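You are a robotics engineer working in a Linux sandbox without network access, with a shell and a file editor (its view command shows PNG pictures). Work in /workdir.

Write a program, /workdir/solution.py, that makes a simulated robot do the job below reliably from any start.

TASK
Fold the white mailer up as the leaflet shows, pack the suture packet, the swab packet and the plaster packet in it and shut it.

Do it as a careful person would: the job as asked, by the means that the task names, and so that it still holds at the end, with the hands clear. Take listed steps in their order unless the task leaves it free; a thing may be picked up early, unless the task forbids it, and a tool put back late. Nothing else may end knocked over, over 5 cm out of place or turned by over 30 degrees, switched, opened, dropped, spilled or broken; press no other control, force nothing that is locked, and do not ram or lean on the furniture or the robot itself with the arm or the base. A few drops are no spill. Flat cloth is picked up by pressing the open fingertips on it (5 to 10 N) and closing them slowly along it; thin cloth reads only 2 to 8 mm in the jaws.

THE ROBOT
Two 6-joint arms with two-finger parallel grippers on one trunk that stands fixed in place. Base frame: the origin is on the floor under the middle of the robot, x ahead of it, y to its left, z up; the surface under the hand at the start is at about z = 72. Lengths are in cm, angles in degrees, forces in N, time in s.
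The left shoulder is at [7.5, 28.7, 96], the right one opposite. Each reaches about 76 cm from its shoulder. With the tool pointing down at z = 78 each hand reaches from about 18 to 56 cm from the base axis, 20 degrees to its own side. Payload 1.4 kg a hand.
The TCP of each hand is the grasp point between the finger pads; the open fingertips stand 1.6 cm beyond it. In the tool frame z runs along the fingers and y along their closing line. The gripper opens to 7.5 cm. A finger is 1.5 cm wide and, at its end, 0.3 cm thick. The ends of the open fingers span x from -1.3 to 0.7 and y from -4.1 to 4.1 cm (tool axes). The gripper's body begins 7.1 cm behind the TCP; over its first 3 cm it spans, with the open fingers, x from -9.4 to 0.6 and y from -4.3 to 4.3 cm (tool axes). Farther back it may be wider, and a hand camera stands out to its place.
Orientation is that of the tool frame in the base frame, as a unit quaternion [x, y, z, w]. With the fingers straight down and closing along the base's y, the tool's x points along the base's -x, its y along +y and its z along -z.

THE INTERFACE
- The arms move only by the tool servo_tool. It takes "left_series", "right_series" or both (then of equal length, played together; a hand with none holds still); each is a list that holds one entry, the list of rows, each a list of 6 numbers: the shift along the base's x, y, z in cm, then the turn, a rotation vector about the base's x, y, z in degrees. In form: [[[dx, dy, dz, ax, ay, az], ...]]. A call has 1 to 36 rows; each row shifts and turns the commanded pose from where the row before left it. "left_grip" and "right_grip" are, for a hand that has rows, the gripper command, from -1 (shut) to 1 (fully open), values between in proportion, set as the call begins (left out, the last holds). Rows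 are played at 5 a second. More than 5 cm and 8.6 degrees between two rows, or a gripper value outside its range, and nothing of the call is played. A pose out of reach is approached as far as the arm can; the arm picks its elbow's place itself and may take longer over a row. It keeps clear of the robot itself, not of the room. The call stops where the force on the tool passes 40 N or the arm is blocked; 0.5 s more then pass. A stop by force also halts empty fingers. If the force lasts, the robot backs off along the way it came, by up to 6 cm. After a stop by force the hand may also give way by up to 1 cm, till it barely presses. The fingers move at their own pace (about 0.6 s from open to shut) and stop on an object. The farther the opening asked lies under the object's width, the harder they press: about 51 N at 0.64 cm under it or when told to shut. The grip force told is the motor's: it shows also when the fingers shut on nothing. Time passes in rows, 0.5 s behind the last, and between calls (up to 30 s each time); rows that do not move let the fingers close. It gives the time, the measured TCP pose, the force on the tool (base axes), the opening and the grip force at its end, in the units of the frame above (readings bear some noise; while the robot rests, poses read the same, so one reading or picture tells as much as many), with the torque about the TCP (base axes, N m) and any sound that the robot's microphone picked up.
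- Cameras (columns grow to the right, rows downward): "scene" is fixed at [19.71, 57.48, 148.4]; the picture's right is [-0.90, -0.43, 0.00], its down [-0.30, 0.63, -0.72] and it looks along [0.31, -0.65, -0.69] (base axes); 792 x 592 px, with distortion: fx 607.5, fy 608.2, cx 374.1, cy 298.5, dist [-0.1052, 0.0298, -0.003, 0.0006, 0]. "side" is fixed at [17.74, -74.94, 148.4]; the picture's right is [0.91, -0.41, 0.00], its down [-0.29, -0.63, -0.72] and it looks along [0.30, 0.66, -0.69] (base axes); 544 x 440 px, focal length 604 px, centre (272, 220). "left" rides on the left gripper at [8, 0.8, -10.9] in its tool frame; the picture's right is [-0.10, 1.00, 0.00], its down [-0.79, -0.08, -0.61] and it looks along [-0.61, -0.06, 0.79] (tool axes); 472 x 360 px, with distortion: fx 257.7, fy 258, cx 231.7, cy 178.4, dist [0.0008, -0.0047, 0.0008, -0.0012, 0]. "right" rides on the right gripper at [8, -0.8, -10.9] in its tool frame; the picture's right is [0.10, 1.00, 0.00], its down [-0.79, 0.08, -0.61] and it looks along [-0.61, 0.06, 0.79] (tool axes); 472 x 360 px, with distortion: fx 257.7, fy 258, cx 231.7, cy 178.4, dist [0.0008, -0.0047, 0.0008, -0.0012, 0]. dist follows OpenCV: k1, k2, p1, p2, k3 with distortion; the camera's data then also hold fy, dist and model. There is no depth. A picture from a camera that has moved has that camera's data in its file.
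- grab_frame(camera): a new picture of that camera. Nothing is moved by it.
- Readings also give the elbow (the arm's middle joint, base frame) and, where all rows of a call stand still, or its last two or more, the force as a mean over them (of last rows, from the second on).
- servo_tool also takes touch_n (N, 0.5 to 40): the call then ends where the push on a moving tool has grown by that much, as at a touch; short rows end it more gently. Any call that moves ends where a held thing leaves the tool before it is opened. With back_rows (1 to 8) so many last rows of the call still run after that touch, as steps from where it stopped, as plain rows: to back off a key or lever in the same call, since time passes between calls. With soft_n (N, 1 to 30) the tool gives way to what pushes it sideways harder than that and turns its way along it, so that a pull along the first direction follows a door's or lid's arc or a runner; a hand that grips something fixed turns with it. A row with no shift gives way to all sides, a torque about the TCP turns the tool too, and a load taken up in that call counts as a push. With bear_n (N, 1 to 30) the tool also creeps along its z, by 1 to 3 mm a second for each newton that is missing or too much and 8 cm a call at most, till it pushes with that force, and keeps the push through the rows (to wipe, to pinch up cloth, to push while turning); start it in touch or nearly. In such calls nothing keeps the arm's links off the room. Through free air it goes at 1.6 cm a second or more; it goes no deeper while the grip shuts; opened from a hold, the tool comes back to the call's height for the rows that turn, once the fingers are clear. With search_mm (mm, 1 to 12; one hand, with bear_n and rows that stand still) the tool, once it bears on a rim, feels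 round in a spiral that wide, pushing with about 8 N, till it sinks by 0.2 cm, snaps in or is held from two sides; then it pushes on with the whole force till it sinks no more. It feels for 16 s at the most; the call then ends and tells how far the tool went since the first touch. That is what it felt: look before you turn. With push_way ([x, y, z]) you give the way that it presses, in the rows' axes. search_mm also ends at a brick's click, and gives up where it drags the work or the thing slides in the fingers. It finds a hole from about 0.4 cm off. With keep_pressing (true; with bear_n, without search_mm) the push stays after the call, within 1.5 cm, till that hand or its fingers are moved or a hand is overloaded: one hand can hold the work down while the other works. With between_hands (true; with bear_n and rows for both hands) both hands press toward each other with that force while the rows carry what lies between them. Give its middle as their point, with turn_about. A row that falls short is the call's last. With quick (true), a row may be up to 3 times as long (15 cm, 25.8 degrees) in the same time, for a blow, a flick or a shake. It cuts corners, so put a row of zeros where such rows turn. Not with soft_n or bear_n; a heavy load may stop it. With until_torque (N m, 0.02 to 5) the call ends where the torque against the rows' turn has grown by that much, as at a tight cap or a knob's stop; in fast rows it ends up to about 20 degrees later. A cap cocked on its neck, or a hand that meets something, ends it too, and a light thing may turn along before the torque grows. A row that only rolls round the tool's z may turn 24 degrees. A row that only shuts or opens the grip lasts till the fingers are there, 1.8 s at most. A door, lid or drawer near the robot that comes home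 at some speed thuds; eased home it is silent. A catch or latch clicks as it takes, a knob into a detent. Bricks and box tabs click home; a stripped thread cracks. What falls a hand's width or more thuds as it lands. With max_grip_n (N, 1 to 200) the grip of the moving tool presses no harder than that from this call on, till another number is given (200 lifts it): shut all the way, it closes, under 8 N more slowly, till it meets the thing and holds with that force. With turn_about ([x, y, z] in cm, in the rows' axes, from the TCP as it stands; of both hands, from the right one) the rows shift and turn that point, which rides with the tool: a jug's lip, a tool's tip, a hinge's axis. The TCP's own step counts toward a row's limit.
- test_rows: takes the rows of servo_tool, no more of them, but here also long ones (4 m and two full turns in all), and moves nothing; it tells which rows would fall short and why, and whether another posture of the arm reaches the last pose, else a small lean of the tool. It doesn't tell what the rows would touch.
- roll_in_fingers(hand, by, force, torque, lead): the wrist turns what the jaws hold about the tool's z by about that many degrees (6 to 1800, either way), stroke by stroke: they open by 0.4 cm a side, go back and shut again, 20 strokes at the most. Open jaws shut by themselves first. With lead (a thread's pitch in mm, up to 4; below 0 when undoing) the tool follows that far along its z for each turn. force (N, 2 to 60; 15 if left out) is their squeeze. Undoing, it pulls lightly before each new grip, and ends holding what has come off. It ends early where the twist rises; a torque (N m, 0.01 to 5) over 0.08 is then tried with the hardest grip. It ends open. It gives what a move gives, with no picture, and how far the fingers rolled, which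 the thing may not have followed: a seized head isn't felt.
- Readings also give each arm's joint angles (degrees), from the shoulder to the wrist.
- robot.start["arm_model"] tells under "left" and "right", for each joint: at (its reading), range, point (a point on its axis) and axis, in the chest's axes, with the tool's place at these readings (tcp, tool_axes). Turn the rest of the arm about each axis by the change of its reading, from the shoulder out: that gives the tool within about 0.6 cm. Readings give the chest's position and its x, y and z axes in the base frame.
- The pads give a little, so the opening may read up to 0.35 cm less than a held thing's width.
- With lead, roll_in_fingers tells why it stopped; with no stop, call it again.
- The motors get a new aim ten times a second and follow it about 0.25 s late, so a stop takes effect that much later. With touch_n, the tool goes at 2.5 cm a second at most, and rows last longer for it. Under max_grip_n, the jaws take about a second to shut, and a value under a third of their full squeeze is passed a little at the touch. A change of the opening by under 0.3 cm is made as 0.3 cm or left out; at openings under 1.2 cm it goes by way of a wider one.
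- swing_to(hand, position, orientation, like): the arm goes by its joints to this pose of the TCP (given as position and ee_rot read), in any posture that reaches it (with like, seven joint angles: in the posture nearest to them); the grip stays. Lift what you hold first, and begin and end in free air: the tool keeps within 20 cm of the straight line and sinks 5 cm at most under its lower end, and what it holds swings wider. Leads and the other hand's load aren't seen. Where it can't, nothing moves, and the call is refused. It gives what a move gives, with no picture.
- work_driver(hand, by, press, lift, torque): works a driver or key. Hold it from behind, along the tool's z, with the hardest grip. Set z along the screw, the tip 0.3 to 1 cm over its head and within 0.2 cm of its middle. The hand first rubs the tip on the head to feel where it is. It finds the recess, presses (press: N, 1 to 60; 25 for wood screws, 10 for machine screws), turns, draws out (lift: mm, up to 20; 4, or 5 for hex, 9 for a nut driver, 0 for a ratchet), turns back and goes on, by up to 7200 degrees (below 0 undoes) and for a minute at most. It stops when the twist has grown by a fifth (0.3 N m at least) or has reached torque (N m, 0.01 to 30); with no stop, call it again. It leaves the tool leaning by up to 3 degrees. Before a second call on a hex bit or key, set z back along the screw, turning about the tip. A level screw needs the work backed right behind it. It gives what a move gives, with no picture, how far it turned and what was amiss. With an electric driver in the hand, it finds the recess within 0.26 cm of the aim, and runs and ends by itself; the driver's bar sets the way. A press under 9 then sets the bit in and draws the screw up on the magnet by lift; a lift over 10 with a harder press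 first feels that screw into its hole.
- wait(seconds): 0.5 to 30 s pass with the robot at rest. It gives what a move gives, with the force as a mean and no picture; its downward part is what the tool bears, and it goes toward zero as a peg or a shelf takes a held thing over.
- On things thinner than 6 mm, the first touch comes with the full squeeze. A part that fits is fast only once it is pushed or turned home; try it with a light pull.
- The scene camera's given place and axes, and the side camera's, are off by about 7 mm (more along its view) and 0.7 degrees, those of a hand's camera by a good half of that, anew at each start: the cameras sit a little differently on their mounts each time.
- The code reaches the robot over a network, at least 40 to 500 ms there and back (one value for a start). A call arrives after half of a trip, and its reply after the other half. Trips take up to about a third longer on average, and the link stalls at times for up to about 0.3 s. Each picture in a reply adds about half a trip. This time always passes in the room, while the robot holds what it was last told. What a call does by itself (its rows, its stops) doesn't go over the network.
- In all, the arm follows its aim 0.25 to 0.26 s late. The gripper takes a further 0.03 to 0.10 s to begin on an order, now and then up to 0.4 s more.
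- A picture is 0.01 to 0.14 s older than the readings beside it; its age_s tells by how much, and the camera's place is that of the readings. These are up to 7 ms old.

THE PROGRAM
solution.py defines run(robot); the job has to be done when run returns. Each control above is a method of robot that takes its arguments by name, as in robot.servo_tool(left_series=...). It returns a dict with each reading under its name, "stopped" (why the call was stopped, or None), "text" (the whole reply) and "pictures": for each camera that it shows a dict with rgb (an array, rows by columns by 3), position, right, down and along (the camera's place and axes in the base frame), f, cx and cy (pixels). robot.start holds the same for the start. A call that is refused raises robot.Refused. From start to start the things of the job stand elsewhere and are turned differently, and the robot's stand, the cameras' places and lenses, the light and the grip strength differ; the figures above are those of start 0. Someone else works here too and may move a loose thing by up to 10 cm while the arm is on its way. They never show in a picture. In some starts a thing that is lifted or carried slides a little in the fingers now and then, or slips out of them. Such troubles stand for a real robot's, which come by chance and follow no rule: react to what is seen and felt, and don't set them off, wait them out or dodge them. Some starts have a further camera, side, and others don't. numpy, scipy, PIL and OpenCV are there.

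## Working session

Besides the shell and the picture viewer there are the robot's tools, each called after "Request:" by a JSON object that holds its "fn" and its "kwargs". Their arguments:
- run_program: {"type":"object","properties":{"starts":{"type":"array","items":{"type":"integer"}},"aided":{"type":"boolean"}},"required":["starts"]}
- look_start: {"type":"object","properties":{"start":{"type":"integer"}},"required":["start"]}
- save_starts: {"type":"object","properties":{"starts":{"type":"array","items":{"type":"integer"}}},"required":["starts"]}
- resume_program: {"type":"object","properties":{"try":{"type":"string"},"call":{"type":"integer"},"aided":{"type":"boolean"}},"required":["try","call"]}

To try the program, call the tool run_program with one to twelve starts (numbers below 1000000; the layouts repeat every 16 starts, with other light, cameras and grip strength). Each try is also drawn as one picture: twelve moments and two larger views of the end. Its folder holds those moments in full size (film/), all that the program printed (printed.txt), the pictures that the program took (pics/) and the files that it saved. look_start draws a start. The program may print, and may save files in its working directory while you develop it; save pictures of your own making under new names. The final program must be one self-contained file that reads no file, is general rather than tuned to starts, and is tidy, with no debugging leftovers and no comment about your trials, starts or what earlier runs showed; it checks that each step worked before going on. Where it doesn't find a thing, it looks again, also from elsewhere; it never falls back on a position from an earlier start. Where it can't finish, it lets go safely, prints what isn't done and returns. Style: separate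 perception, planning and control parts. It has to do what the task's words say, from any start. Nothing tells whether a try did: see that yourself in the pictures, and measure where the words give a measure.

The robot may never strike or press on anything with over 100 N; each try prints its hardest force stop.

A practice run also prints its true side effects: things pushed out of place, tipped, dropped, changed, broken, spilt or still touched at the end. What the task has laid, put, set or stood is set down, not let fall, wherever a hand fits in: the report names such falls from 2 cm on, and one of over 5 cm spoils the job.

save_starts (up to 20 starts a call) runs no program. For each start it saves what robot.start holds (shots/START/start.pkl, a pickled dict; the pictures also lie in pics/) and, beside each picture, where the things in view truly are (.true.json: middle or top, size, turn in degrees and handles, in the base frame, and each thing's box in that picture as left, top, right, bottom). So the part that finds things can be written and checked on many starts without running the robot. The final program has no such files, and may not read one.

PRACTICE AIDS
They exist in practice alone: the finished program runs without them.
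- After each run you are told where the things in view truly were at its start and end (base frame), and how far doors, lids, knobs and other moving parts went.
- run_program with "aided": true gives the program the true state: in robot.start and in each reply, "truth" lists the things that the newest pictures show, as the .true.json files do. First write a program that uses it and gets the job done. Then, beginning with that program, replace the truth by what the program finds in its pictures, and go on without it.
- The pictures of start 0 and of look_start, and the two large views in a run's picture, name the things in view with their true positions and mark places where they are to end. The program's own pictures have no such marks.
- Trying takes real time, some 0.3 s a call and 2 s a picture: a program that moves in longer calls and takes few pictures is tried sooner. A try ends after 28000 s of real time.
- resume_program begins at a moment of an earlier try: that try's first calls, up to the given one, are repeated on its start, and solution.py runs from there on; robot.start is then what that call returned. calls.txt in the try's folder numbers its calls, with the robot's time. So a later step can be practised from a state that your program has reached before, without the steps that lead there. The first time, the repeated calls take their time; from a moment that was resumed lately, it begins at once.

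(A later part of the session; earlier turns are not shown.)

```bash
cd /workdir && ls && wc -l src/* && cat src/40_plan.py
```

```text
build.py
dev
pics
runs
shots
solution.py
src
start0
tmp
tools_mosaic.py
    77 src/00_head.py
   134 src/10_model.py
   160 src/20_arm.py
   263 src/30_see.py
   149 src/33_track.py
   126 src/35_table.py
   366 src/40_plan.py
   196 src/50_ctl.py
   456 src/60_moves.py
   378 src/70_job.py
  2305 total
# ======================================================================================
# Planning: waypoints in the mailer's frame
# ======================================================================================

OPEN = 7.5
DOWN = np.array([0, 0, -1.0])
TIP = np.array([-0.3, 0, 1.6])      # the end of the shut fingers in the tool frame
PADS = np.array([-0.5, 0, 0.8])     # where they hold a packet
MIDDLE = np.array([5, 0, CARD])     # of the flat blank
LEAST_X = 42                        # of the box, once the wrists need room in front of the trunk
SLOW, STEADY, FAST = 0.4, 1.0, 3.0  # cm a row


@dataclass
class Waypoint:
    side: int
    point: np.ndarray
    turn: np.ndarray
    push: np.ndarray    # the force that the hand is to exert there
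    at: np.ndarray      # the point of the hand that is meant, in the tool frame
    pace: float


def raised(goal, height):
    return replace(goal, point=goal.point + [0, 0, height])


def backed(goal, distance):
    """The waypoint moved back along the fingers."""
    return replace(goal, point=goal.point - distance * goal.turn[:, 2])


def posture(camera, pitch=0.0, roll=0.0):
    """Tool axes of a hand that points down, with its camera toward the azimuth `camera`.

    It leans toward its camera by `pitch`, and toward the azimuth camera + 90 by `roll`.
    """
    return about_z(camera) @ rotation([-roll, 0, 0]) @ rotation([0, pitch, 0]) @ np.diag([1.0, -1, -1])


def lowest(turn):
    """The point of the shut fingers' end that meets a level surface first."""
    return TIP + [np.clip(-3 * turn[2, 0], -0.5, 0.5), 0, 0]


def fingertip(turn, which, opening):
    """The same for one open finger's pad: +1 is the one toward which a positive roll leans."""
    return lowest(turn) + [0, -which * opening / 2, 0]


class Place:
    """Makes waypoints for one hand in the mailer's frame, mirrored so that v runs to the hand's side."""

    def __init__(self, mailer, side):
        self.mailer, self.side, self.origin = mailer, side, mailer.origin
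        self.mirror = np.diag([1.0, side, 1.0])
        self.axes = about_z(mailer.yaw) @ self.mirror

    def __call__(self, point, turn, pace=STEADY, push=(0, 0, 0), at=TIP):
        return Waypoint(self.side, self.origin + self.axes @ point, self.axes @ turn @ self.mirror,
                        self.axes @ push, self.mirror @ at, pace)

    def local(self, point):
        return self.axes.T @ (point - self.origin)

    def behind(self, name, spot, gap, folds):
        """The point `gap` off a panel's outer face, at a spot of the flat blank, if it were folded so."""
        turn, shift = self.mailer.with_folds(folds).panel_frames()[name]
        return self.local(turn @ self.mirror @ [*spot, -gap] + shift)

    def sweep(self, name, keys, pace=STEADY):
        """Waypoints behind a panel as it folds, through keys (fold, u, v, gap, posture)."""
        way = []
        for (*first, first_turn), (*last, last_turn) in zip(keys, keys[1:]):
            for share in steps(0, 1, 8 / max(abs(last[0] - first[0]), 8))[bool(way):]:
                fold, u, v, gap = first + share * (np.array(last) - first)
                turn = rotation(share * rotvec_of(last_turn @ first_turn.T)) @ first_turn
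                point = self.behind(name, (u, v), gap, {name: fold})
                way.append(self(np.maximum(point, [-np.inf, -np.inf, 1.2]), turn, pace))
        return way


def parked(side):
    return Place(Mailer(0, 0, 0), side)((30, 33, 24), posture(170), FAST)


def out_of_the_way(side):
    """Leaves the whole work place to the other arm."""
    return Place(Mailer(0, 0, 0), side)((29, 42, 24), posture(170), FAST)


def standby(at):
    """Clear of the mailer however it is folded, with the hand's camera on it."""
    if at.mailer.folds[part(at.side, "outer wall")] > 70:
        return at((0, 23, 21), posture(100, 33), FAST)
    return at((-3, 21, 18), posture(100, 20), FAST)


def second_look(mailer, side):
    return Place(mailer, side)((-7, 22, 25), posture(120, 22), FAST)


def table_looks(side):
    """Poses from which a hand's camera sees its half of the table."""
    at = Place(Mailer(0, 0, 0), side)
    return [at((40, 39, 22), posture(185)), at((29, 22, 24), posture(200, -8)), parked(side)]


def facing_robot(mailer, most=0):
    """The mailer as if it were turned about its middle to within so many degrees of straight."""
    yaw = np.clip(wrapped(mailer.yaw), -most, most)
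    return mailer.moved_to(*(mailer.origin + (about_z(mailer.yaw) - about_z(yaw)) @ MIDDLE)[:2], yaw)


def calibration_looks(blank, side):
    """Poses over the blank that differ in all joints."""
    x, y, _ = facing_robot(blank).pose
    at = Place(Mailer(np.clip(x, 37, 43), np.clip(y, -10, 10), 0), side)
    return [at((0, 14, 10), posture(180, 10)), at((0, 12, 10), posture(180, 10, 35)),
            at((-6, 8, 10), posture(90, 25, -30)), at((-4, 8, 10), posture(150, 25, -25)),
            at((10, 13, 11), posture(180, 10, -50)), at((6, 10, 10), posture(90, 30, 35)), at((0, 16, 10), posture(90, 35))]


def work_place(bare, blank, edge):
    """The pose (x, y, yaw) for the work: on the table, and as clear of the things to both sides as the arms' reach allows."""
    beside = (MAP_X > max(edge + 2, LEAST_X - 9)) & (MAP_X < LEAST_X + 5) & ~bare & ~cells_under(blank.corners(), 4)
    taken = MAP_Y[0, beside.sum(0) >= 6]
    y = sum(-side * np.clip(35 - (side * taken[side * taken > 24]).min(initial=35), 0, 2) for side in SIDES)
    return np.array([np.clip(edge + HALF_DEPTH + 1, 36, 43), y, 0])


def route(mailer, goal):
    """The mailer's poses as it is slid to a goal (x, y, yaw): its middle goes straight, and a big turn comes last."""
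    turn = wrapped(goal[2] - mailer.yaw)
    first, last = (np.r_[pose[:2], 0] + about_z(pose[2]) @ MIDDLE for pose in (mailer.pose, goal))
    early = np.clip(turn, -25, 25)
    keys = [(first + share * (last - first), share * early) for share in steps(0, 1, 0.1)]
    keys += [(last, turned) for turned in steps(early, turn, 8)[1:]]
    return [mailer.moved_to(*(middle - about_z(mailer.yaw + turned) @ MIDDLE)[:2], wrapped(mailer.yaw + turned))
            for middle, turned in keys]


def needed_room(mailer, goal):
    """The cells that the mailer passes on its way to the work place, and those that the work there takes."""
    x, y = max(goal[0], LEAST_X), goal[1]
    work = [np.array([(x + u, y + side * v) for u, v in half for side in SIDES])
            for half in (((-19, 29), (3, 29), (8, 21)), ((0, 21), (16, 21), (26, 19)))]
    fingers = np.c_[rectangle(-15, -11, -9, 9), np.zeros(4)] @ about_z(mailer.yaw).T + mailer.origin
    return cells_under([*work, fingers, *(panel for passing in route(mailer, goal) for panel in passing.corners())], 1.5)


@dataclass
class Pinch:
    """How a hand straddles a flap, one finger on the card inside its crease and one behind its edge, and rolls it up."""
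    side: int
    crease: tuple           # a point (u, v) of it
    camera: float
    inner: int              # which finger stands on the card
    length: float           # of the flap
    tilt: float = 48
    pitch: tuple = (0, 0)   # at first and at last
    most_inset: float = 2.0
    bite: float = 19
    dip: float = 4          # of the outer finger, so that it gets behind the edge of a flap that lies flat

    @property
    def inward(self):
        return self.inner * about_z(self.camera)[:, 1]

    def root(self, fold):
        """Where the inner finger stands."""
        inset = np.clip(OPEN - 0.45 - self.length * cosd(fold) - CARD * sind(fold), 0, self.most_inset)
        return np.array([*self.crease, CARD]) + inset * self.inward

    def waypoint(self, mailer, root, share, opening=OPEN, force=0, pace=STEADY, dip=0):
        turn = posture(self.camera, np.interp(share, (0, 1), self.pitch), self.inner * (share * self.tilt - dip))
        return Place(mailer, self.side)(root, turn, pace, force * DOWN, fingertip(turn, self.inner, opening))


def front_wall_pinch(arms, mailer):
    """The pinch on the front wall that is in easiest reach where the mailer lies, or None."""
    def strain(pinch):
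        root, arm = pinch.root(mailer.folds[FRONT]), arms[pinch.side]
        first, last = pinch.waypoint(mailer, root, 0, dip=pinch.dip), pinch.waypoint(mailer, root, 1, 2)
        if not arm.has_room_to_press(first):
            return np.inf
        return max(3, 1.5 * arm.shortfall(first), arm.shortfall(raised(first, 8)), arm.shortfall(last))

    def dip(side):
        """A hand that presses tips onto the finger that is farther from its shoulder."""
        outward = unit((mailer.origin - arms[side].points[0]) * [1, 1, 0])
        return 4 + 1.8 * min(outward @ about_z(mailer.yaw)[:, 0], 0)

    best = min((Pinch(side, (-HALF_DEPTH, v), camera, inner, HEIGHT, pitch=(0, pitch), dip=dip(side))
                for pitch, v, (camera, inner), side in product((20, 30, 5), (5.5, -5.5), ((90, -1), (270, 1)), SIDES)), key=strain)
    return best if strain(best) < 9 else None


def shift_into_reach(arms, blank, station):
    """The shortest drag after which the flat blank's front wall can be pinched up."""
    middle = blank.origin + about_z(blank.yaw) @ MIDDLE
    homeward = (np.r_[station[:2], 0] + MIDDLE - middle) * [1, 1, 0]
    ways = sorted((about_z(azimuth)[:, 0] for azimuth in range(0, 360, 45)), key=lambda way: -way @ homeward)
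    for length, way in product((3, 5, 8, 12), ways):
        x, y, _ = middle + length * way
        if station[0] < x < max(middle[0], 50) and abs(y) < max(abs(middle[1]), 14):
            if all(front_wall_pinch(arms, blank.moved_to(*blank.pose + share * length * way)) for share in (0.6, 1)):
                return length * way
    return homeward


def slide_by_front_wall(arms, mailer, goal):
    """The longest stretch of the route that a hand can go with the standing front wall in its fingers.

    Gives the hand's waypoints and the mailer as it then lies.
    """
    poses, fold, best = route(mailer, goal), mailer.folds[FRONT], []
    sides = SIDES if mailer.y > -5 else SIDES[::-1]
    for inward, pitch, v, (camera, way), side in product((0, 20), (15, 0, 30), (4, -4), ((90, 1), (270, -1)), sides):
        free, held = (Place(mailer, side).behind(FRONT, (-9.6, v), -CARD / 2, {FRONT: now}) for now in (fold, fold + inward))
        turn = posture(camera, pitch, way * (90 - fold - inward))
        stretch = [Place(pose, side)(held if index else free, turn) for index, pose in enumerate(poses)]
        if arms[side].reaches(stretch[len(best)], stretch[0], backed(stretch[0], 4), slack=3):
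            stretch = list(takewhile(lambda pose: arms[side].reaches(pose, raised(pose, 8), backed(pose, 3), slack=4), stretch))
            best = max(best, stretch, key=len)
        if len(best) == len(poses):
            break
    if len(best) < 2:
        raise Trouble("no hand reaches the front wall")
    return best, poses[len(best) - 1]


def packet_grasp(arm, side, packet):
    """The waypoint at which a hand takes a packet across its width, and its pitch; None if it is out of reach."""
    yaws = wrapped(packet.yaw - 90 - 60 * side, 180) + 60 * side + np.array([0, 180 * side])
    for pitch, roll in ((13, 0), (25, 0), (0, 0), (13, 8), (13, -8), (25, 8), (25, -8), (-15, 0)):
        for yaw in yaws:
            goal = Place(Mailer(packet.x, packet.y, yaw), side)((0, 0.5, packet.level + 1.2), posture(90, pitch, roll), at=PADS)
            if arm.reaches(goal, raised(goal, 5), backed(goal, 9)):
                return goal, pitch
    return None


def moved_along(goal, packet, moved):
    """The waypoint that lies to the moved packet as the given one does to the packet."""
    turn = about_z(wrapped(moved.yaw - packet.yaw, 180))
    return replace(goal, point=[moved.x, moved.y, 0] + turn @ (goal.point - [packet.x, packet.y, 0]), turn=turn @ goal.turn)


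def laid_down(side, packet, pitch):
    """The waypoint of a hand that sets down a packet which lies lengthwise ahead."""
    return Place(Mailer(packet.x, packet.y, 90 * side), side)((0, 0.5, 1.3), posture(90, pitch), at=PADS)


def lies_in(packet, cells):
    return (cells_under([packet.corners()]) & cells).any()


def free_spots(arm, side, packet, pitch, needed, others, bare):
    """The packet laid lengthwise ahead on spots that are free and in a hand's reach, the near and roomy ones first."""
    def share(cells, margin):
        return cv2.blur(np.float32(cells), [2 * int((size / 2 + margin) / CELL) + 1 for size in (packet.width, packet.length)])

    taken = needed | cells_under([other.corners() for other in others], 1.2)
    cost = (np.hypot(MAP_X - packet.x, MAP_Y - packet.y) + 6 * np.maximum(np.abs(MAP_Y) - 35, 0) + 0.5 * MAP_X
            + 200 * (1 - share(bare, 3)) + 200 * share(taken, 1.5))
    reach = np.hypot(MAP_X - arm.points[0, 0], MAP_Y - arm.points[0, 1])
    cost[(share(taken | ~bare, 0.7) > 0) | (np.abs(reach - 42) > 16) | (np.abs(side * MAP_Y - 21) > 21)] = np.inf
    while np.isfinite(cost.min()):
        spot = replace(packet, x=MAP_X.flat[cost.argmin()], y=MAP_Y.flat[cost.argmin()], yaw=0.0)
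        if arm.reaches(laid_down(side, spot, pitch), raised(laid_down(side, spot, pitch), 4), slack=3):
            yield spot
        cost[np.hypot(MAP_X - spot.x, MAP_Y - spot.y) < 0.9] = np.inf


def core(cells):
    """What is left of the needed room where the table has no more to spare."""
    return cv2.distanceTransform(np.uint8(cells), cv2.DIST_L2, 3) * CELL > 3


def packet_spot(arm, side, packet, pitch, needed, others, bare):
    """The best free spot for a packet that leaves one for the others that are in the way on its side."""
    waiting = [other for other in others if side * other.y > 0 and lies_in(other, needed)]
    for room, later in ((needed, waiting), (needed, []), (core(needed), [])):
        for spot in free_spots(arm, side, packet, pitch, room, others, bare):
            if all(any(free_spots(arm, side, other, 13, room, [spot], bare)) for other in later):
                return spot
    raise Trouble(f"there is no free spot for the {packet.name}")


EDGES_DOWN = posture(270, -50)      # the fingers' slanting edges lie level
EDGE = np.array([-2.4, 0, -0.3])    # a point of these edges
EAR_SPAN = 6.1                      # the opening of fingers that lie on both ears of a side


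def on_front_ear(at, wall, ear):
    """Waypoint of the front finger on the front ear, at these folds, with the other finger a little higher.

    It lies near the wall, since it would slip down the ear's slanting end.
    """
    name = part(at.side, "front ear")
    point = at.behind(name, (-11.38, 10.85), -CARD / 2, {FRONT: wall, name: ear})
    return at(point, rotation([0, -8, 0]) @ EDGES_DOWN, SLOW, at=EDGE + [0, EAR_SPAN / 2, 0])


def on_both_ears(at, wall, opening):
    return at(at.local(on_front_ear(at, wall, 84).point) + [opening / 2, 0, 0], EDGES_DOWN, SLOW, at=EDGE)


def there_and_back(way):
    return way, [replace(goal, pace=max(goal.pace, 1.2)) for goal in way[-2::-1]]


# The ways of shut fingers that get behind a flap and push it so far over that it springs back to square.

def front_wall_way(at):
    upright, turn = posture(90, 25), posture(90, 25, 20)
    u = -HALF_DEPTH - HEIGHT * cosd(at.mailer.folds["front wall"]) - 1.7
    over = at.sweep("front wall", [(90, -10.3, 0, 0.3, turn), (120, -10.3, 0, 0.3, turn), (152, -10.6, 0, 0.1, upright)])
    return there_and_back([at((u, 14, 13), upright), at((u, 0, 10), upright, FAST), at((u, 0, 2.5), upright),
                           at((min(u + 3, -7.5), 0, 3), turn), *over, replace(over[-1], push=12 * DOWN)])


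def back_wall_upright_way(at, now):
    """This one only pushes the back wall upright, by the tuck flap that stands out from it."""
    low, high = posture(180, 25, -50), posture(180, 10, -45)
    up = at.sweep(BACK, [(now, 23.3, 16, 2.5, low), (now, 23.3, 6.3, 2.5, low), (now + 10, 23.3, 6.3, 1.2, low),
                         (max(now + 15, 89), 23.3, 6.3, 0.5, high)])
    return [at((10, 21, 16), low), *up], at.sweep(BACK, [(77, 23.3, 6.3, 1.2, high), (77, 23.3, 17, 1.2, high)], 1.5)


def back_wall_way(at):
    up, away = back_wall_upright_way(at, at.mailer.folds[BACK])
    over = at.sweep(BACK, [(95, 23.3, 6.3, 0.6, posture(180, 10, -45)), (122, 21, 6.3, 0.4, posture(140, 0, -30)),
                           (128, 15, 4, 0.4, posture(100, 15, -15)), (132, 10.8, 2, 0.3, posture(90, 20, -10)),
                           (152, 10.8, 2, 0.1, posture(90, 20))])
    return [*up, *over, replace(over[-1], push=12 * DOWN)], [*over[::-1], *away]


def front_ear_way(at):
    name, first = part(at.side, "front ear"), posture(90, 40, 20)
    now = at.mailer.folds[name]
    way = at.sweep(name, [(now, -7.4, 13.2, 2, first), (now + 10, -7.4, 13.2, 0.4, first),
                          (max(now + 15, 90), -7.4, 12.9, 0.5, posture(90, 45, 5)),
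                          (150, -7.4, 12.8, 0.2, posture(90, 35, -5)), (174, -7.4, 12.8, 0.1, posture(90, 35, -8))], 0.8)
    return there_and_back([raised(way[0], 9), *way])


def back_ear_way(at):
    name, first = part(at.side, "back ear"), posture(180, 10, -55)
    now = at.mailer.folds[name]
    start = at.sweep(name, [(now, 7.8, 17, 2, first), (now, 7.8, 12.3, 2, first), (now + 10, 7.8, 12.3, 0.6, first),
                            (max(now + 15, 60), 7.8, 12.3, 0.6, posture(180, 20, -52))], 0.8)
    over = at.sweep(name, [(65, 7.8, 12.3, 0.6, posture(180, 20, -52)), (90, 7.8, 12.3, 0.5, posture(180, 28, -50)),
                           (125, 7.8, 12.3, 0.6, posture(180, 42, -40)), (154, 7.8, 12.3, 0.5, posture(180, 44, -25))], 0.8)
    return [at((2, 21, 12), first), *start, *over], [*there_and_back(over)[1], at((1, 18, 8), first, 2)]


def wing_way(at):
    name, first = part(at.side, "lid wing"), posture(180, 10, -55)
    now = at.mailer.folds[name]
    way = at.sweep(name, [(now, 16.6, 17, 2, first), (now, 16.6, 12.2, 2, first), (now + 10, 16.6, 12.2, 0.6, first),
                          (max(now + 15, 90), 16.6, 11.9, 0.5, posture(180, 28, -55)),
                          (145, 16.6, 11.9, 0.5, posture(180, 42, -48)), (178, 16.6, 12.0, 0.2, posture(180, 45, -45))], 0.8)
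    there, back = there_and_back([at((2, 21, 14), first), *way])
    return [*there, replace(there[-1], push=at.axes @ [4, 0, 0])], back
```

```bash
cd /workdir && cat src/70_job.py
```

```text
# ======================================================================================
# The job
# ======================================================================================

SIDE_PIN = (0, 18, CARD), posture(90, 38), 22, OPEN     # on a side wall that still lies flat
FLOOR_PIN = (-1, 3.6, CARD), posture(90, 30, 8), 15
STEEP_PIN = (0, 4.2, CARD), posture(90, 13), 15         # clear of a side wall that is half raised
LIGHT_PIN = *FLOOR_PIN[:2], 12                          # leaves room under the force limit for the jolts of locking
SQUARE = np.array([88, 87.3])       # front and back wall: if they lean farther out, their ears bar a side wall


class Job(Moves):
    def __init__(self, robot):
        super().__init__(robot)
        self.station = None     # the pose (x, y, yaw) in which the mailer is worked on
        self.bare = None        # the cells of the table's map on which a packet may be put
        self.packets = {packet.name: packet for packet in PACKETS}      # those outside the box
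        self.put_aside = set()  # names of packets
        self.doubts = dict.fromkeys(SIDES, 3)       # goes that a side wall gets while its tabs aren't heard to click
        self.other_dips = cycle((0, -1, 1))         # so that a pinch that fails isn't repeated just so
        self.stirred = {}       # creases that were worked on since the last survey, and their likely folds

    def fold(self, name):
        return self.mailer.folds[name]

    def do(self):
        self.achieve("finding the blank", lambda: self.station is not None, self.get_bearings)
        for side in SIDES:
            self.work("creasing an inner wall", lambda: self.mailer.bend(side) > 15, self.crease_inner_wall, side, tries=5)
        self.work("raising the front wall", lambda: self.fold(FRONT) > 72, self.raise_front_wall)
        self.work("raising the back wall", lambda: self.fold(BACK) > 70, self.raise_back_wall, tries=5)
        self.station[0] = max(self.station[0], LEAST_X)
        for side in SIDES:
            self.work("folding the ears in", lambda: not self.open_ears(side), self.fold_ears, side)
        for side in (RIGHT, LEFT):
            self.work("locking a side wall", lambda: self.is_seated(side), self.lock_side_wall, side, tries=6)
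        self.station[1] = 0
        for name in list(self.packets):
            self.work(f"packing the {name}", lambda: name not in self.packets, self.pack, name, tries=6)
        self.achieve("shutting the lid", self.is_shut, self.shut)

    def achieve(self, what, done, step, *arguments, tries=4):
        """Repeats a step till its result is seen."""
        for _ in range(tries):
            if done():
                return
            try:
                step(*arguments)
            except Trouble as trouble:
                print(f"{what}: {trouble}")
                self.recover()
        if not done():
            raise GiveUp(what)

    def work(self, what, done, step, *arguments, tries=4):
        """The same for a step that needs the mailer at the work place."""
        def in_place():
            self.lay_straight()
            step(*arguments)

        self.achieve(what, done, in_place, tries=tries)

    def recover(self):
        if self.station is not None:
            self.back_off(*SIDES)
            try:
                self.survey(*SIDES)
            except Trouble as trouble:
                raise GiveUp("finding the mailer again") from trouble

    # ---- Looking

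    def get_bearings(self):
        """Finds the blank, calibrates the arms and cameras on it, and chooses the work place."""
        crew = self.crew
        crew.swing(*map(parked, SIDES), openings=dict.fromkeys(SIDES, OPEN))
        blank = self.search_blank()
        views = [self.look_from(*calibration_looks(blank, side), parked(side)) for side in SIDES]
        self.mailer = calibrate_arms([crew.hands[side].arm for side in SIDES], views, blank)
        if self.mailer is None:
            raise Trouble("the hands' cameras disagree about the blank")
        for name in crew.fixed_cameras:
            view = crew.look(name)
            aim_roughly(view, self.mailer, 3.2)
            if fit_edges([view], self.mailer, (8, 5, 3, 3), camera=(1, 1)).support.sum() > 100:
                crew.fixed_poses[name] = view.position, view.axes
        views = self.look_over_table()
        self.bare = bare_table(views, self.mailer) | cells_under([packet.corners() for packet in self.known_packets()], 3)
        edge = max(table_edge(view, self.mailer) for view in views)
        self.bare &= MAP_X > edge + 1
        self.station = work_place(self.bare, self.mailer, edge)
        self.stand_by(*SIDES)
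        self.survey(*SIDES)

    def search_blank(self):
        fits = [find_blank(self.crew.look(name)) for name in self.crew.fixed_cameras]
        if max(fit.support.sum() for fit in fits) < 120:
            fits += [find_blank(view) for side in SIDES for view in self.look_from(*table_looks(side))]
        best = max(fits, key=lambda fit: fit.support.sum())
        if best.support.sum() < 60:
            raise Trouble("the blank is not in sight")
        return best.mailer

    def look_over_table(self):
        """Notes where the packets are that can be seen from afar; gives the hands' views."""
        views = [view for side in SIDES for view in self.look_from(*table_looks(side))]
        fixed = [self.crew.look(name) for name in self.crew.fixed_poses]
        for name, packet in self.packets.items():
            found, _ = min((find_packet(view, packet) for view in views + fixed), key=lambda match: match[1])
            self.packets[name] = found or replace(packet, x=np.nan)
        return views

    def survey(self, *sides):
        """Measures the mailer's place and folds with the cameras of these hands, which stand by."""
        views = [self.crew.look(side) for side in sides]
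        fit = track_mailer(views, self.mailer, self.stirred)
        if fit.share < 0.62 and len(sides) > 1:
            views += self.look_from(*(second_look(facing_robot(self.mailer), side) for side in sides))
            self.stand_by(*sides)
            fit = track_mailer(views, self.mailer, self.stirred)
        if fit.share < 0.5:
            raise Trouble("the mailer is not seen clearly")
        self.mailer, self.stirred = fit.mailer, {}

    # ---- The packets

    def known_packets(self):
        return [packet for packet in self.packets.values() if not np.isnan(packet.x)]

    def reach_for(self, name):
        """Brings a hand over a packet, till its camera shows the packet where it was expected. Gives the grasp."""
        for _ in range(6):
            if np.isnan(self.packets[name].x):
                self.look_over_table()
            packet = self.packets[name]
            if np.isnan(packet.x):
                raise Trouble(f"the {name} is not in sight")
            side = LEFT if packet.y > 0 else RIGHT
            arm = self.crew.hands[side].arm
            grasp = packet_grasp(arm, side, packet)
            if grasp is None:
                self.packets[name] = replace(packet, x=np.nan)
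                self.packets[name] = self.rake(side, packet)
                continue
            for height in (0, 9):
                found, misfit = find_packet(*self.look_from(raised(backed(grasp[0], 9), height)), packet)
                if found:
                    break
            self.packets[name] = found or replace(packet, x=np.nan)
            if found and np.hypot(found.x - packet.x, found.y - packet.y) < (1.5 if misfit < 0.3 else 0.7):
                if abs(wrapped(found.yaw - packet.yaw, 180)) < 12:
                    return moved_along(grasp[0], packet, found), grasp[1]
        raise Trouble(f"the {name} can't be reached")

    @contextmanager
    def carrying(self, name):
        """Holds a packet; if the way fails with the packet still in the fingers, it is put back."""
        grasp, pitch = self.reach_for(name)
        packet = self.packets[name]
        try:
            self.take_packet(packet, grasp)
            yield grasp, pitch
        except Trouble:
            if abs(self.crew.hands[grasp.side].opening - packet.width) < 0.8:
                self.crew.swing(raised(grasp, 9))
                self.set_down(packet, grasp)
            raise

    def move_aside(self, name, needed):
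        with self.carrying(name) as (grasp, pitch):
            side, packet = grasp.side, self.packets[name]
            others = [other for other in self.known_packets() if other.name != name]
            spot = packet_spot(self.crew.hands[side].arm, side, packet, pitch, needed, others, self.bare)
            self.set_down(packet, laid_down(side, spot, pitch))
            self.packets[name] = spot
            self.put_aside.add(name)
        self.crew.swing(parked(side))

    def pack(self, name):
        side, level = LEFT, CARD + PACKET_HEIGHT * (len(PACKETS) - len(self.packets))
        try:
            with self.carrying(name) as (grasp, pitch):
                side = grasp.side
                self.crew.follow(replace(raised(grasp, 9), pace=2))
                self.put_in(side, replace(self.packets[name], level=level), pitch)
        except Trouble as trouble:
            print(f"packing the {name}: {trouble}")
            self.recover()
        if shows_inside(self.look_inside(side), self.mailer, replace(self.packets[name], level=level)):
            del self.packets[name]
        self.stand_by(*SIDES)
        self.survey(*SIDES)

    # ---- The work place

    def is_in_place(self):
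        """The side walls are locked in a narrower range of places than the rest of the work needs."""
        x, y, yaw = self.mailer.pose - self.station
        slack = 1.7 if all(map(self.is_seated, SIDES)) else 1
        return self.fold(FRONT) > 55 and -1 < x < 1.6 * slack and abs(y) < 2.5 * slack and abs(wrapped(yaw)) < 5.5 * slack

    def lay_straight(self):
        self.achieve("laying the mailer straight", self.is_in_place, self.put_in_place, tries=24)

    def put_in_place(self):
        """One step toward the work place: the way is cleared, the front wall raised, and the mailer slid by that."""
        needed = needed_room(self.mailer, self.station)
        in_the_way = [name for name in self.packets if self.is_in_the_way(name, needed)]
        for name in in_the_way:
            self.achieve(f"moving the {name} aside", lambda: not self.is_in_the_way(name, needed), self.move_aside, name, needed)
        if not in_the_way:
            arms = {side: hand.arm for side, hand in self.crew.hands.items()}
            if self.fold(FRONT) > 55:
                way, arrived = slide_by_front_wall(arms, self.mailer, self.station)
                self.make_room_for(way[0].side)
                self.slide(way, arrived)
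            elif pinch := front_wall_pinch(arms, self.mailer):
                self.make_room_for(pinch.side)
                self.stirred[FRONT] = 23 if self.fold(FRONT) < 15 else 80
                self.pinch_fold(replace(pinch, dip=pinch.dip + next(self.other_dips)), self.fold(FRONT))
            else:
                side = LEFT if self.mailer.y > 0 else RIGHT
                self.make_room_for(side)
                self.drag(side, shift_into_reach(arms, self.mailer, self.station))
        self.stand_by(*SIDES)
        self.survey(*SIDES)

    def make_room_for(self, side):
        self.crew.swing(out_of_the_way(-side))

    def is_in_the_way(self, name, needed):
        packet = self.packets[name]
        return np.isnan(packet.x) or lies_in(packet, core(needed) if name in self.put_aside else needed)

    # ---- Folding

    def crease_inner_wall(self, side):
        """While the wall lies flat: bends it up a little, so that a finger gets under it later."""
        self.stirred[part(side, "inner wall")] = 22
        self.pinch_fold(Pinch(side, (0, 16.3), 180, 1, 6.2, pitch=(5, 10), most_inset=0.6, bite=12), self.mailer.bend(side))
        self.survey(side)

    def push(self, side, way, name, likely):
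        self.stirred[name] = likely
        self.push_along(*way(self.place(side)))
        self.survey(side)

    def raise_front_wall(self):
        with self.pinned(RIGHT, *SIDE_PIN):
            self.push(LEFT, front_wall_way, FRONT, 80)

    def raise_back_wall(self):
        with self.pinned(RIGHT, *SIDE_PIN):
            if self.fold(BACK) < 8:
                self.stirred[BACK] = 15
                self.pinch_fold(Pinch(LEFT, (HALF_DEPTH, 10.8), 90, 1, 6.0, tilt=42), self.fold(BACK))
                self.survey(LEFT)
            if self.fold(BACK) >= 8:
                self.push(LEFT, back_wall_way, BACK, 78)
        self.survey(*SIDES)

    def open_ears(self, side):
        return [name for name in ("front ear", "back ear") if self.fold(part(side, name)) < 66]

    def fold_ears(self, side):
        with self.pinned(-side, *(FLOOR_PIN if self.mailer.is_locked(-side) else SIDE_PIN)):
            for name in self.open_ears(side):
                self.push(side, front_ear_way if name == "front ear" else back_ear_way, part(side, name), 78)
        self.survey(*SIDES)

    def draw_walls_square(self, side):
        """Has a hand hold the front and back walls upright by its side's ears. Lifts it again if that fails."""
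        ears, outer = [part(side, "front ear"), part(side, "back ear")], part(-side, "outer wall")
        self.pin(-side, *STEEP_PIN)
        if not (hold_ears := self.draw_front_wall(side)):
            self.lift_off_ears(side)
        self.unpin(-side)
        if hold_ears:
            wall, opening = 84, EAR_SPAN
            self.push_along(*back_wall_upright_way(self.place(-side), min(self.fold(BACK) - 5, 55)),
                            meanwhile=partial(hold_ears, wall, opening))
            for _ in range(5):
                self.stirred.update({FRONT: 87, BACK: 87, outer: self.fold(outer), **dict.fromkeys(ears, 82)})
                self.survey(-side)
                short = np.maximum(SQUARE - [self.fold(FRONT), self.fold(BACK)], 0)
                if short.max() < 2.2:
                    return True
                if short.max() > 9 or opening < 4.5:
                    break
                short = np.minimum(short, 7)
                wall, opening = wall + short[0], opening - 0.107 * short.sum()
                hold_ears(wall, opening)
            self.lift_off_ears(side)
        self.stirred.update({FRONT: 74, BACK: 68, **dict.fromkeys(ears, 76)})
        self.survey(-side)
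        return False

    @contextmanager
    def walls_square(self, side):
        self.come_over_ears(side)
        with self.holding(side, self.let_go_of_ears):
            if not any(self.draw_walls_square(side) for _ in range(3)):
                raise Trouble("the walls don't come square")
            yield

    def raise_side_wall(self, side):
        with self.pinned(-side, *FLOOR_PIN):
            self.stirred.update({part(side, "outer wall"): 32, part(side, "inner wall"): self.fold(part(side, "inner wall"))})
            self.lift_side_wall(side)
        self.survey(*SIDES)

    def is_seated(self, side):
        return self.mailer.is_locked(side) and self.doubts[side] <= 0

    def lock_side_wall(self, side):
        outer, top, inner = (part(side, name) for name in ("outer wall", "wall top", "inner wall"))
        for other in SIDES:
            if self.fold(part(other, "outer wall")) < 20:
                self.work("folding the ears in", lambda: not self.open_ears(other), self.fold_ears, other)
        self.work("raising a side wall", lambda: self.fold(outer) > 18, self.raise_side_wall, side)
        with self.pinned(-side, *LIGHT_PIN) if self.mailer.is_locked(-side) else self.walls_square(-side):
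            locked = {outer: 90, top: 90, inner: 90}
            self.stirred.update(locked)
            self.roll_side_wall(side)
            self.doubts[side] -= 1
            if self.seat_side_wall(side):
                self.mailer, self.stirred, self.doubts[side] = self.mailer.with_folds(locked), {}, 0
            self.stand_by(side)
        self.stirred.update({FRONT: 84, BACK: 84})
        self.survey(*SIDES)

    # ---- Shutting

    def is_shut(self):
        """The lid stays level only with its tuck flap inside."""
        return self.fold(BACK) + self.fold(LID) > 172

    def fold_wing(self, side):
        self.hold_lid(-side)
        self.stirred.update({LID: self.fold(LID), part(side, "lid wing"): 94})
        with self.holding(-side, lambda holder: self.let_go_of_lid(holder, self.fold(TUCK))):
            self.push_along(*wing_way(self.place(side)))
        self.survey(*SIDES)

    def fold_tuck_flap(self):
        self.pin_side_wall(RIGHT)
        with self.holding(RIGHT, self.let_go_of_side_wall):
            self.hold_lid(LEFT)
            self.stirred.update({LID: 15, TUCK: 54})
            self.bend_tuck_flap(LEFT)
        self.survey(*SIDES)

    def shut(self):
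        if self.fold(LID) < 55:
            self.lay_straight()
            for side in SIDES:
                self.work("folding a wing in", lambda: self.fold(part(side, "lid wing")) > 86, self.fold_wing, side)
            self.work("folding the tuck flap", lambda: self.fold(TUCK) > 40, self.fold_tuck_flap)
            self.stirred.update({LID: 91, TUCK: 90})
            self.pin_side_wall(RIGHT)
            with self.holding(RIGHT, self.let_go_of_side_wall):
                self.lower_lid(LEFT)
        else:
            self.stirred[LID] = 91
            self.come_onto_lid(LEFT)
        self.press_lid_home(LEFT)
        self.survey(*SIDES)


def run(robot):
    job = Job(robot)
    try:
        job.do()
        print("The mailer is folded, packed and shut.")
    except GiveUp as step:
        print(f"Not done: {step}, and what comes after it.")
    with suppress(Trouble):
        job.crew.swing(*map(parked, SIDES), openings=dict.fromkeys(SIDES, OPEN))
```

```bash
cd /workdir && cat src/20_arm.py && cat src/10_model.py
```

```text
# ======================================================================================
# The arms: kinematics, and how the true pose differs from the one that is read
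# ======================================================================================

JOINTS = [0, 1, 3, 4, 5, 6]                                     # of the seven that are listed
STIFFNESS = np.array([75, 80, 72, 13, 11, 9.0])                 # N m per rad
FRICTION_LAG = np.array([0.35, 1.16, 0.85, 0.77, 0.68, 0.7])    # reading behind the command
BACKLASH = np.array([0.17, 0.08, 0.03, 0.04, 0.11, 0.09])       # link behind the reading
SAG = np.array([0, 0.02, 0, 0.3, 1.3, 0.4])                     # reading off the command, deg per N m
FLEX = np.array([0, 0.04, -0.03, 0.5, 1.15, 0])                 # link off the reading, deg per N m
COMPLIANCE = np.degrees(1 / STIFFNESS) + FLEX                   # link off the command, deg per N m of a push
# Spread of what calibration finds: joint zeros, camera mount (shift, turn), arm foot (shift, turn).
CALIBRATION_SPREAD = np.repeat([0.8, 2.5, 0.3, 0.35, 1.2, 0.8], 3)
# Sections of a finger, from its end up: z, least and greatest x, and thickness, in the tool frame.
FINGER = ((1.6, -0.85, 0.25, 0.24), (0, -2.2, 0.3, 0.6), (-2.7, -4.5, 0.45, 1.5), (-5.2, -9.2, 0.6, 2.35),
          (-7.1, -9.4, 0.6, 2.35))
HAND_CORNERS = np.array([(x, y, z) for x, y, z in ((9, 1.5, -10), (9.5, 1.5, -13), (-9.4, 6, -6), (0.6, 6, -6))
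                         for y in (-y, y)])
BEAM_CORNER = 16, 87    # x and z of its upper front edge


def hand_shapes(opening):
    """Convex pieces of the fingers and the gripper's body, in the tool frame."""
    pieces = [[(x, way * (opening / 2 + y), z) for z, *xs, thickness in pair for x in xs for y in (0, thickness)]
              for way in (1, -1) for pair in zip(FINGER, FINGER[1:])]
    return np.array([*pieces, [(x, y, z) for x in (-9.4, 0.6) for y in (-4.3, 4.3) for z in (-7.1, -10)]])


class Arm:
    def __init__(self, start, side):
        model = start["arm_model"][SIDE_NAME[side]]
        chest, axes = np.array(start["chest position"]), np.array(start["chest axes"])
        self.home = np.array(model["at"])[JOINTS]
        self.limits = np.array(model["range"], float)[JOINTS].T
        self.limits[0, 2] = 20      # the elbow stays short of where the arm is stretched
        self.points = np.array(model["point"])[JOINTS] @ axes + chest
        self.axes = unit(np.array(model["axis"])[JOINTS] @ axes)
        self.tcp = np.array(model["tcp"]) @ axes + chest
        self.tool = Rotation.from_matrix((np.array(model["tool_axes"]) @ axes).T).as_matrix()
        self.errors = np.zeros(len(CALIBRATION_SPREAD))

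    def chain(self, q):
        """TCP, tool axes, and a point and the direction of each joint's axis."""
        turn, shift, points, axes = np.eye(3), np.zeros(3), [], []
        for point, axis, angle in zip(self.points, self.axes, q - self.home):
            points.append(turn @ point + shift)
            axes.append(turn @ axis)
            turn = turn @ rotation(axis * angle)
            shift = points[-1] - turn @ point
        return turn @ self.tcp + shift, turn @ self.tool, np.array(points), np.array(axes)

    def pose(self, q):
        return self.chain(q)[:2]

    def solve(self, point, turn, q, at, limits):
        """Joint angles near q that bring the hand's point `at` to a pose; None if it is out of reach.

        Where a joint is at the end of its range, the hand may lean a little off the wanted turn.
        """
        low, high = limits + [[2], [-2]]
        for lever in (15, 1.5):
            for _ in range(25):
                tcp, tool, points, axes = self.chain(q)
                reached, twist = tcp + tool @ at, rotvec_of(turn @ tool.T)
                error = np.r_[point - reached, lever * np.radians(twist)]
                if np.linalg.norm(error) < 0.01:
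                    return q
                jacobian = np.vstack([np.cross(axes, reached - points).T, lever * axes.T])
                for _ in range(2):
                    step = np.degrees(jacobian.T @ np.linalg.solve(jacobian @ jacobian.T + 0.3 * np.eye(6), error))
                    jacobian[:, (q <= low) & (step < 0) | (q >= high) & (step > 0)] = 0
                q = np.clip(q + step * min(1, 25 / (np.abs(step).max() + 1e-9)), low, high)
                if np.abs(step).max() < 0.003:
                    break
        return q if np.linalg.norm(point - reached) < 0.2 and np.linalg.norm(twist) < 12 else None

    def torques(self, q, point, force):
        """What each joint bears when a force acts on the hand at a point."""
        _, _, points, axes = self.chain(q)
        return np.cross(axes, point - points) @ force / 100

    def weight_torques(self, q):
        tcp, tool, points, axes = self.chain(q)
        masses = ((1, 1.0, (points[1] + points[2]) / 2), (2, 1.1, (points[2] + points[3]) / 2),
                  (3, 0.5, 0.8 * points[3] + 0.2 * tcp), (5, 0.8, tcp + tool @ [-3, 0, -12]))
        return sum(np.cross(axes, middle - points)[:, 2] * (np.arange(6) <= link) * -0.0981 * mass
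                   for link, mass, middle in masses)

    def joint_errors(self, q, moving):
        return self.errors[:6] + FLEX * self.weight_torques(q) - BACKLASH * moving

    def true_pose(self, q, moving):
        """Where the TCP truly is at these readings; `moving` tells each joint's last direction."""
        tcp, tool = self.pose(q + self.joint_errors(q, moving))
        foot, tilt = self.points[0], rotation(self.errors[15:])
        return foot + self.errors[12:15] + tilt @ (tcp - foot), tilt @ tool

    def readings_for(self, point, turn, q, at):
        """Readings near q at which the hand's point `at` truly has this pose, backlash aside."""
        foot, tilt = self.points[0], rotation(self.errors[15:])
        errors = self.joint_errors(q, 0)
        found = self.solve(foot + tilt.T @ (point - foot - self.errors[12:15]), tilt.T @ turn, q + errors, at,
                           self.limits + errors)
        return None if found is None else found - errors

    def shortfall(self, goal, spare=1.2):
        """By how much the hand has to lean off a waypoint to get there with some reach to spare; inf if it can't."""
        point = goal.point + spare * unit(goal.point - self.points[1])
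        q = self.solve(point, goal.turn, self.home, goal.at, self.limits + [[4], [-4]])
        return np.inf if q is None or self.near_trunk(q) else np.linalg.norm(rotvec_of(goal.turn @ self.pose(q)[1].T))

    def has_room_to_press(self, goal):
        """A hard push takes the command well beyond the hand, both outward and toward the trunk."""
        nearer = replace(goal, point=goal.point - [2.5, 0, 0])
        return self.shortfall(goal, 3.5) < self.shortfall(goal) + 1 and np.isfinite(self.shortfall(nearer))

    def reaches(self, *waypoints, slack=1):
        return all(self.shortfall(goal) < slack for goal in waypoints)

    def near_trunk(self, q):
        """How far the hand is too near to the beam that carries the arms."""
        tcp, tool = self.pose(q)
        x, _, z = (tcp + HAND_CORNERS @ tool.T).T
        return max(np.minimum(BEAM_CORNER[0] - x, BEAM_CORNER[1] - z).max() + 3, 0)

    def clear_of_trunk(self, q):
        tcp, tool = self.pose(q)
        found = self.solve(tcp + [self.near_trunk(q), 0, 0], tool, q, np.zeros(3), self.limits)
        return q if found is None else found

    def true_camera(self, view):
        """Place and axes (rows) of the hand's camera when it took this view."""
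        tcp, tool = view.read_pose
        true_tcp, true_tool = self.true_pose(view.joints, view.moving)
        offset = tool.T @ (view.read_position - tcp) + self.errors[6:9]
        return true_tcp + true_tool @ offset, view.read_axes @ tool @ (true_tool @ rotation(self.errors[9:12])).T

    def calibrate(self, sightings):
        """Fits the arm's errors to (view, found camera place, found axes, covariance) of several views."""
        for _ in range(4):
            normal, right = np.diag(CALIBRATION_SPREAD ** -2), -self.errors / CALIBRATION_SPREAD ** 2
            misfits = []
            for view, position, axes, covariance in sightings:
                expected, expected_axes = self.true_camera(view)
                misfit = np.r_[position - expected, rotvec_of(axes.T @ expected_axes)]
                _, tool, points, joint_axes = self.chain(view.joints)
                by_joints = np.vstack([np.radians(np.cross(joint_axes, expected - points).T), joint_axes.T])
                by_foot = np.eye(6)
                by_foot[:3, 3:] = -np.radians(cross_matrix(expected - points[0]))
                jacobian = np.hstack([by_joints, np.kron(np.eye(2), tool), by_foot])
                weight = np.linalg.inv(covariance + 0.1 ** 2 * by_joints @ by_joints.T + 0.03 ** 2 * np.eye(6))
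                misfits.append(np.sqrt(misfit @ weight @ misfit / 6))
                if self.errors.any():
                    weight = weight / (1 + (misfits[-1] / 3) ** 2)
                normal += jacobian.T @ weight @ jacobian
                right += jacobian.T @ weight @ misfit
            self.errors = self.errors + np.linalg.solve(normal, right)
        return np.array(misfits)


# ======================================================================================
# The mailer: panels joined by creases
# ======================================================================================

CARD = 0.3
HALF_DEPTH, HALF_WIDTH, HEIGHT = 5.4, 9.32, 6.32
FRONT, BACK, LID, TUCK = "front wall", "back wall", "lid", "tuck flap"


@dataclass
class Panel:
    parent: str
    crease: tuple       # a point (u, v) of the crease that joins it to its parent, on the flat blank
    axis: tuple         # direction (u, v) about which it folds up
    outline: list       # convex outline on the flat blank


def rectangle(u0, u1, v0, v1):
    return [(u0, v0), (u1, v0), (u1, v1), (u0, v1)]


def part(side, name):
    return f"{SIDE_NAME[side]} {name}"


def make_panels():
    tuck = [(22.2, 7.9), (25.9, 7.85), (26.9, 7.55), (27.6, 6.85), (27.9, 5.85)]
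    ear = [(5.85, 9.0), (5.85, 13.7), (6.2, 14.1), (9.95, 14.1), (11.35, 11.7), (11.4, 9.0)]
    wing = [(11.9, 8.25), (12.6, 10.3), (14.2, 12.3), (16.4, 13.75), (19.6, 13.75), (21.45, 8.25)]
    panels = {
        "floor": Panel("", (0, 0), (0, 0), rectangle(-5.4, 5.4, -9.32, 9.32)),
        "front wall": Panel("floor", (-5.4, 0), (0, 1), rectangle(-11.7, -5.4, -9.1, 9.1)),
        "back wall": Panel("floor", (5.4, 0), (0, -1), rectangle(5.4, 11.72, -9.1, 9.1)),
        "lid": Panel("back wall", (11.72, 0), (0, -1), rectangle(11.72, 22.2, -8.35, 8.35)),
        "tuck flap": Panel("lid", (22.2, 0), (0, -1), [(u, -v) for u, v in tuck] + tuck[::-1]),
    }
    for side in (LEFT, RIGHT):
        for name, parent, crease, outline in (
                ("front ear", "front wall", 9.0, [(-u, v) for u, v in ear]),
                ("back ear", "back wall", 9.0, ear),
                ("outer wall", "floor", 9.32, rectangle(-5.52, 5.52, 9.32, 15.64)),
                ("wall top", part(side, "outer wall"), 15.64, rectangle(-5.15, 5.15, 15.64, 16.3)),
                ("inner wall", part(side, "wall top"), 16.3,
                 [(-5.15, 16.3), (5.15, 16.3), (4.85, 22.5), (-4.85, 22.5)]),
                ("lid wing", "lid", 8.25, wing)):
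            panels[part(side, name)] = Panel(parent, (0, side * crease), (side, 0),
                                             [(u, side * v) for u, v in outline])
    for panel in panels.values():
        outline = np.array(panel.outline, float)
        turns_left = cv2.contourArea(np.float32(outline), oriented=True) > 0
        panel.outline = outline if turns_left else outline[::-1]
    return panels


PANELS = make_panels()
CREASES = [name for name in PANELS if name != "floor"]


@dataclass
class Mailer:
    """Where the mailer lies and how far each crease is folded."""
    x: float
    y: float
    yaw: float
    folds: dict = field(default_factory=lambda: dict.fromkeys(CREASES, 0.0))

    @property
    def origin(self):
        return np.array([self.x, self.y, TABLE_Z])

    @property
    def pose(self):
        return np.array([self.x, self.y, self.yaw])

    def moved_to(self, x, y, yaw):
        return replace(self, x=x, y=y, yaw=yaw)

    def bend(self, side):
        """How far a side's inner wall is turned against its outer wall."""
        return self.folds[part(side, "wall top")] + self.folds[part(side, "inner wall")]

    def is_locked(self, side):
        """A side wall that isn't locked springs back much farther than this."""
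        return self.folds[part(side, "outer wall")] > 75

    def fixed_folds(self):
        """The folds that locked side walls hold square."""
        names = ("front ear", "back ear", "outer wall", "wall top", "inner wall")
        return {part(side, name): 90.0 for side in SIDES if self.is_locked(side) for name in names}

    def with_folds(self, folds):
        return replace(self, folds={**self.folds, **folds})

    def panel_frames(self):
        """For each panel, the turn and shift that take it from the flat blank to where it is."""
        frames = {"floor": (about_z(self.yaw), self.origin)}
        for name in CREASES:
            panel = PANELS[name]
            turn = rotation(np.array([*panel.axis, 0]) * self.folds[name])
            pivot = np.array([*panel.crease, CARD / 2])
            parent_turn, parent_shift = frames[panel.parent]
            frames[name] = parent_turn @ turn, parent_turn @ (pivot - turn @ pivot) + parent_shift
        return frames

    def corners(self):
        """The corners of each panel, in the base frame."""
        return [np.c_[PANELS[name].outline, np.zeros(len(PANELS[name].outline))] @ turn.T + shift
                for name, (turn, shift) in self.panel_frames().items()]


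PACKET_HEIGHT = 1.6


@dataclass
class Packet:
    name: str
    length: float
    width: float
    hue: float          # of its carton, in degrees
    x: float = 0.0
    y: float = 0.0
    yaw: float = 0.0    # of its length
    level: float = 0.0  # of its underside, above the table

    def corners(self, margin=0.0):
        half = self.length / 2 + margin, self.width / 2 + margin
        return np.array([(u, v, self.level + z) for z in (0, PACKET_HEIGHT) for u, v in rectangle(
            -half[0], half[0], -half[1], half[1])]) @ about_z(self.yaw).T + [self.x, self.y, TABLE_Z]


PACKETS = (Packet("suture packet", 9.5, 4.8, 54), Packet("swab packet", 7.0, 5.4, 215),
           Packet("plaster packet", 8.5, 4.2, 357))
```

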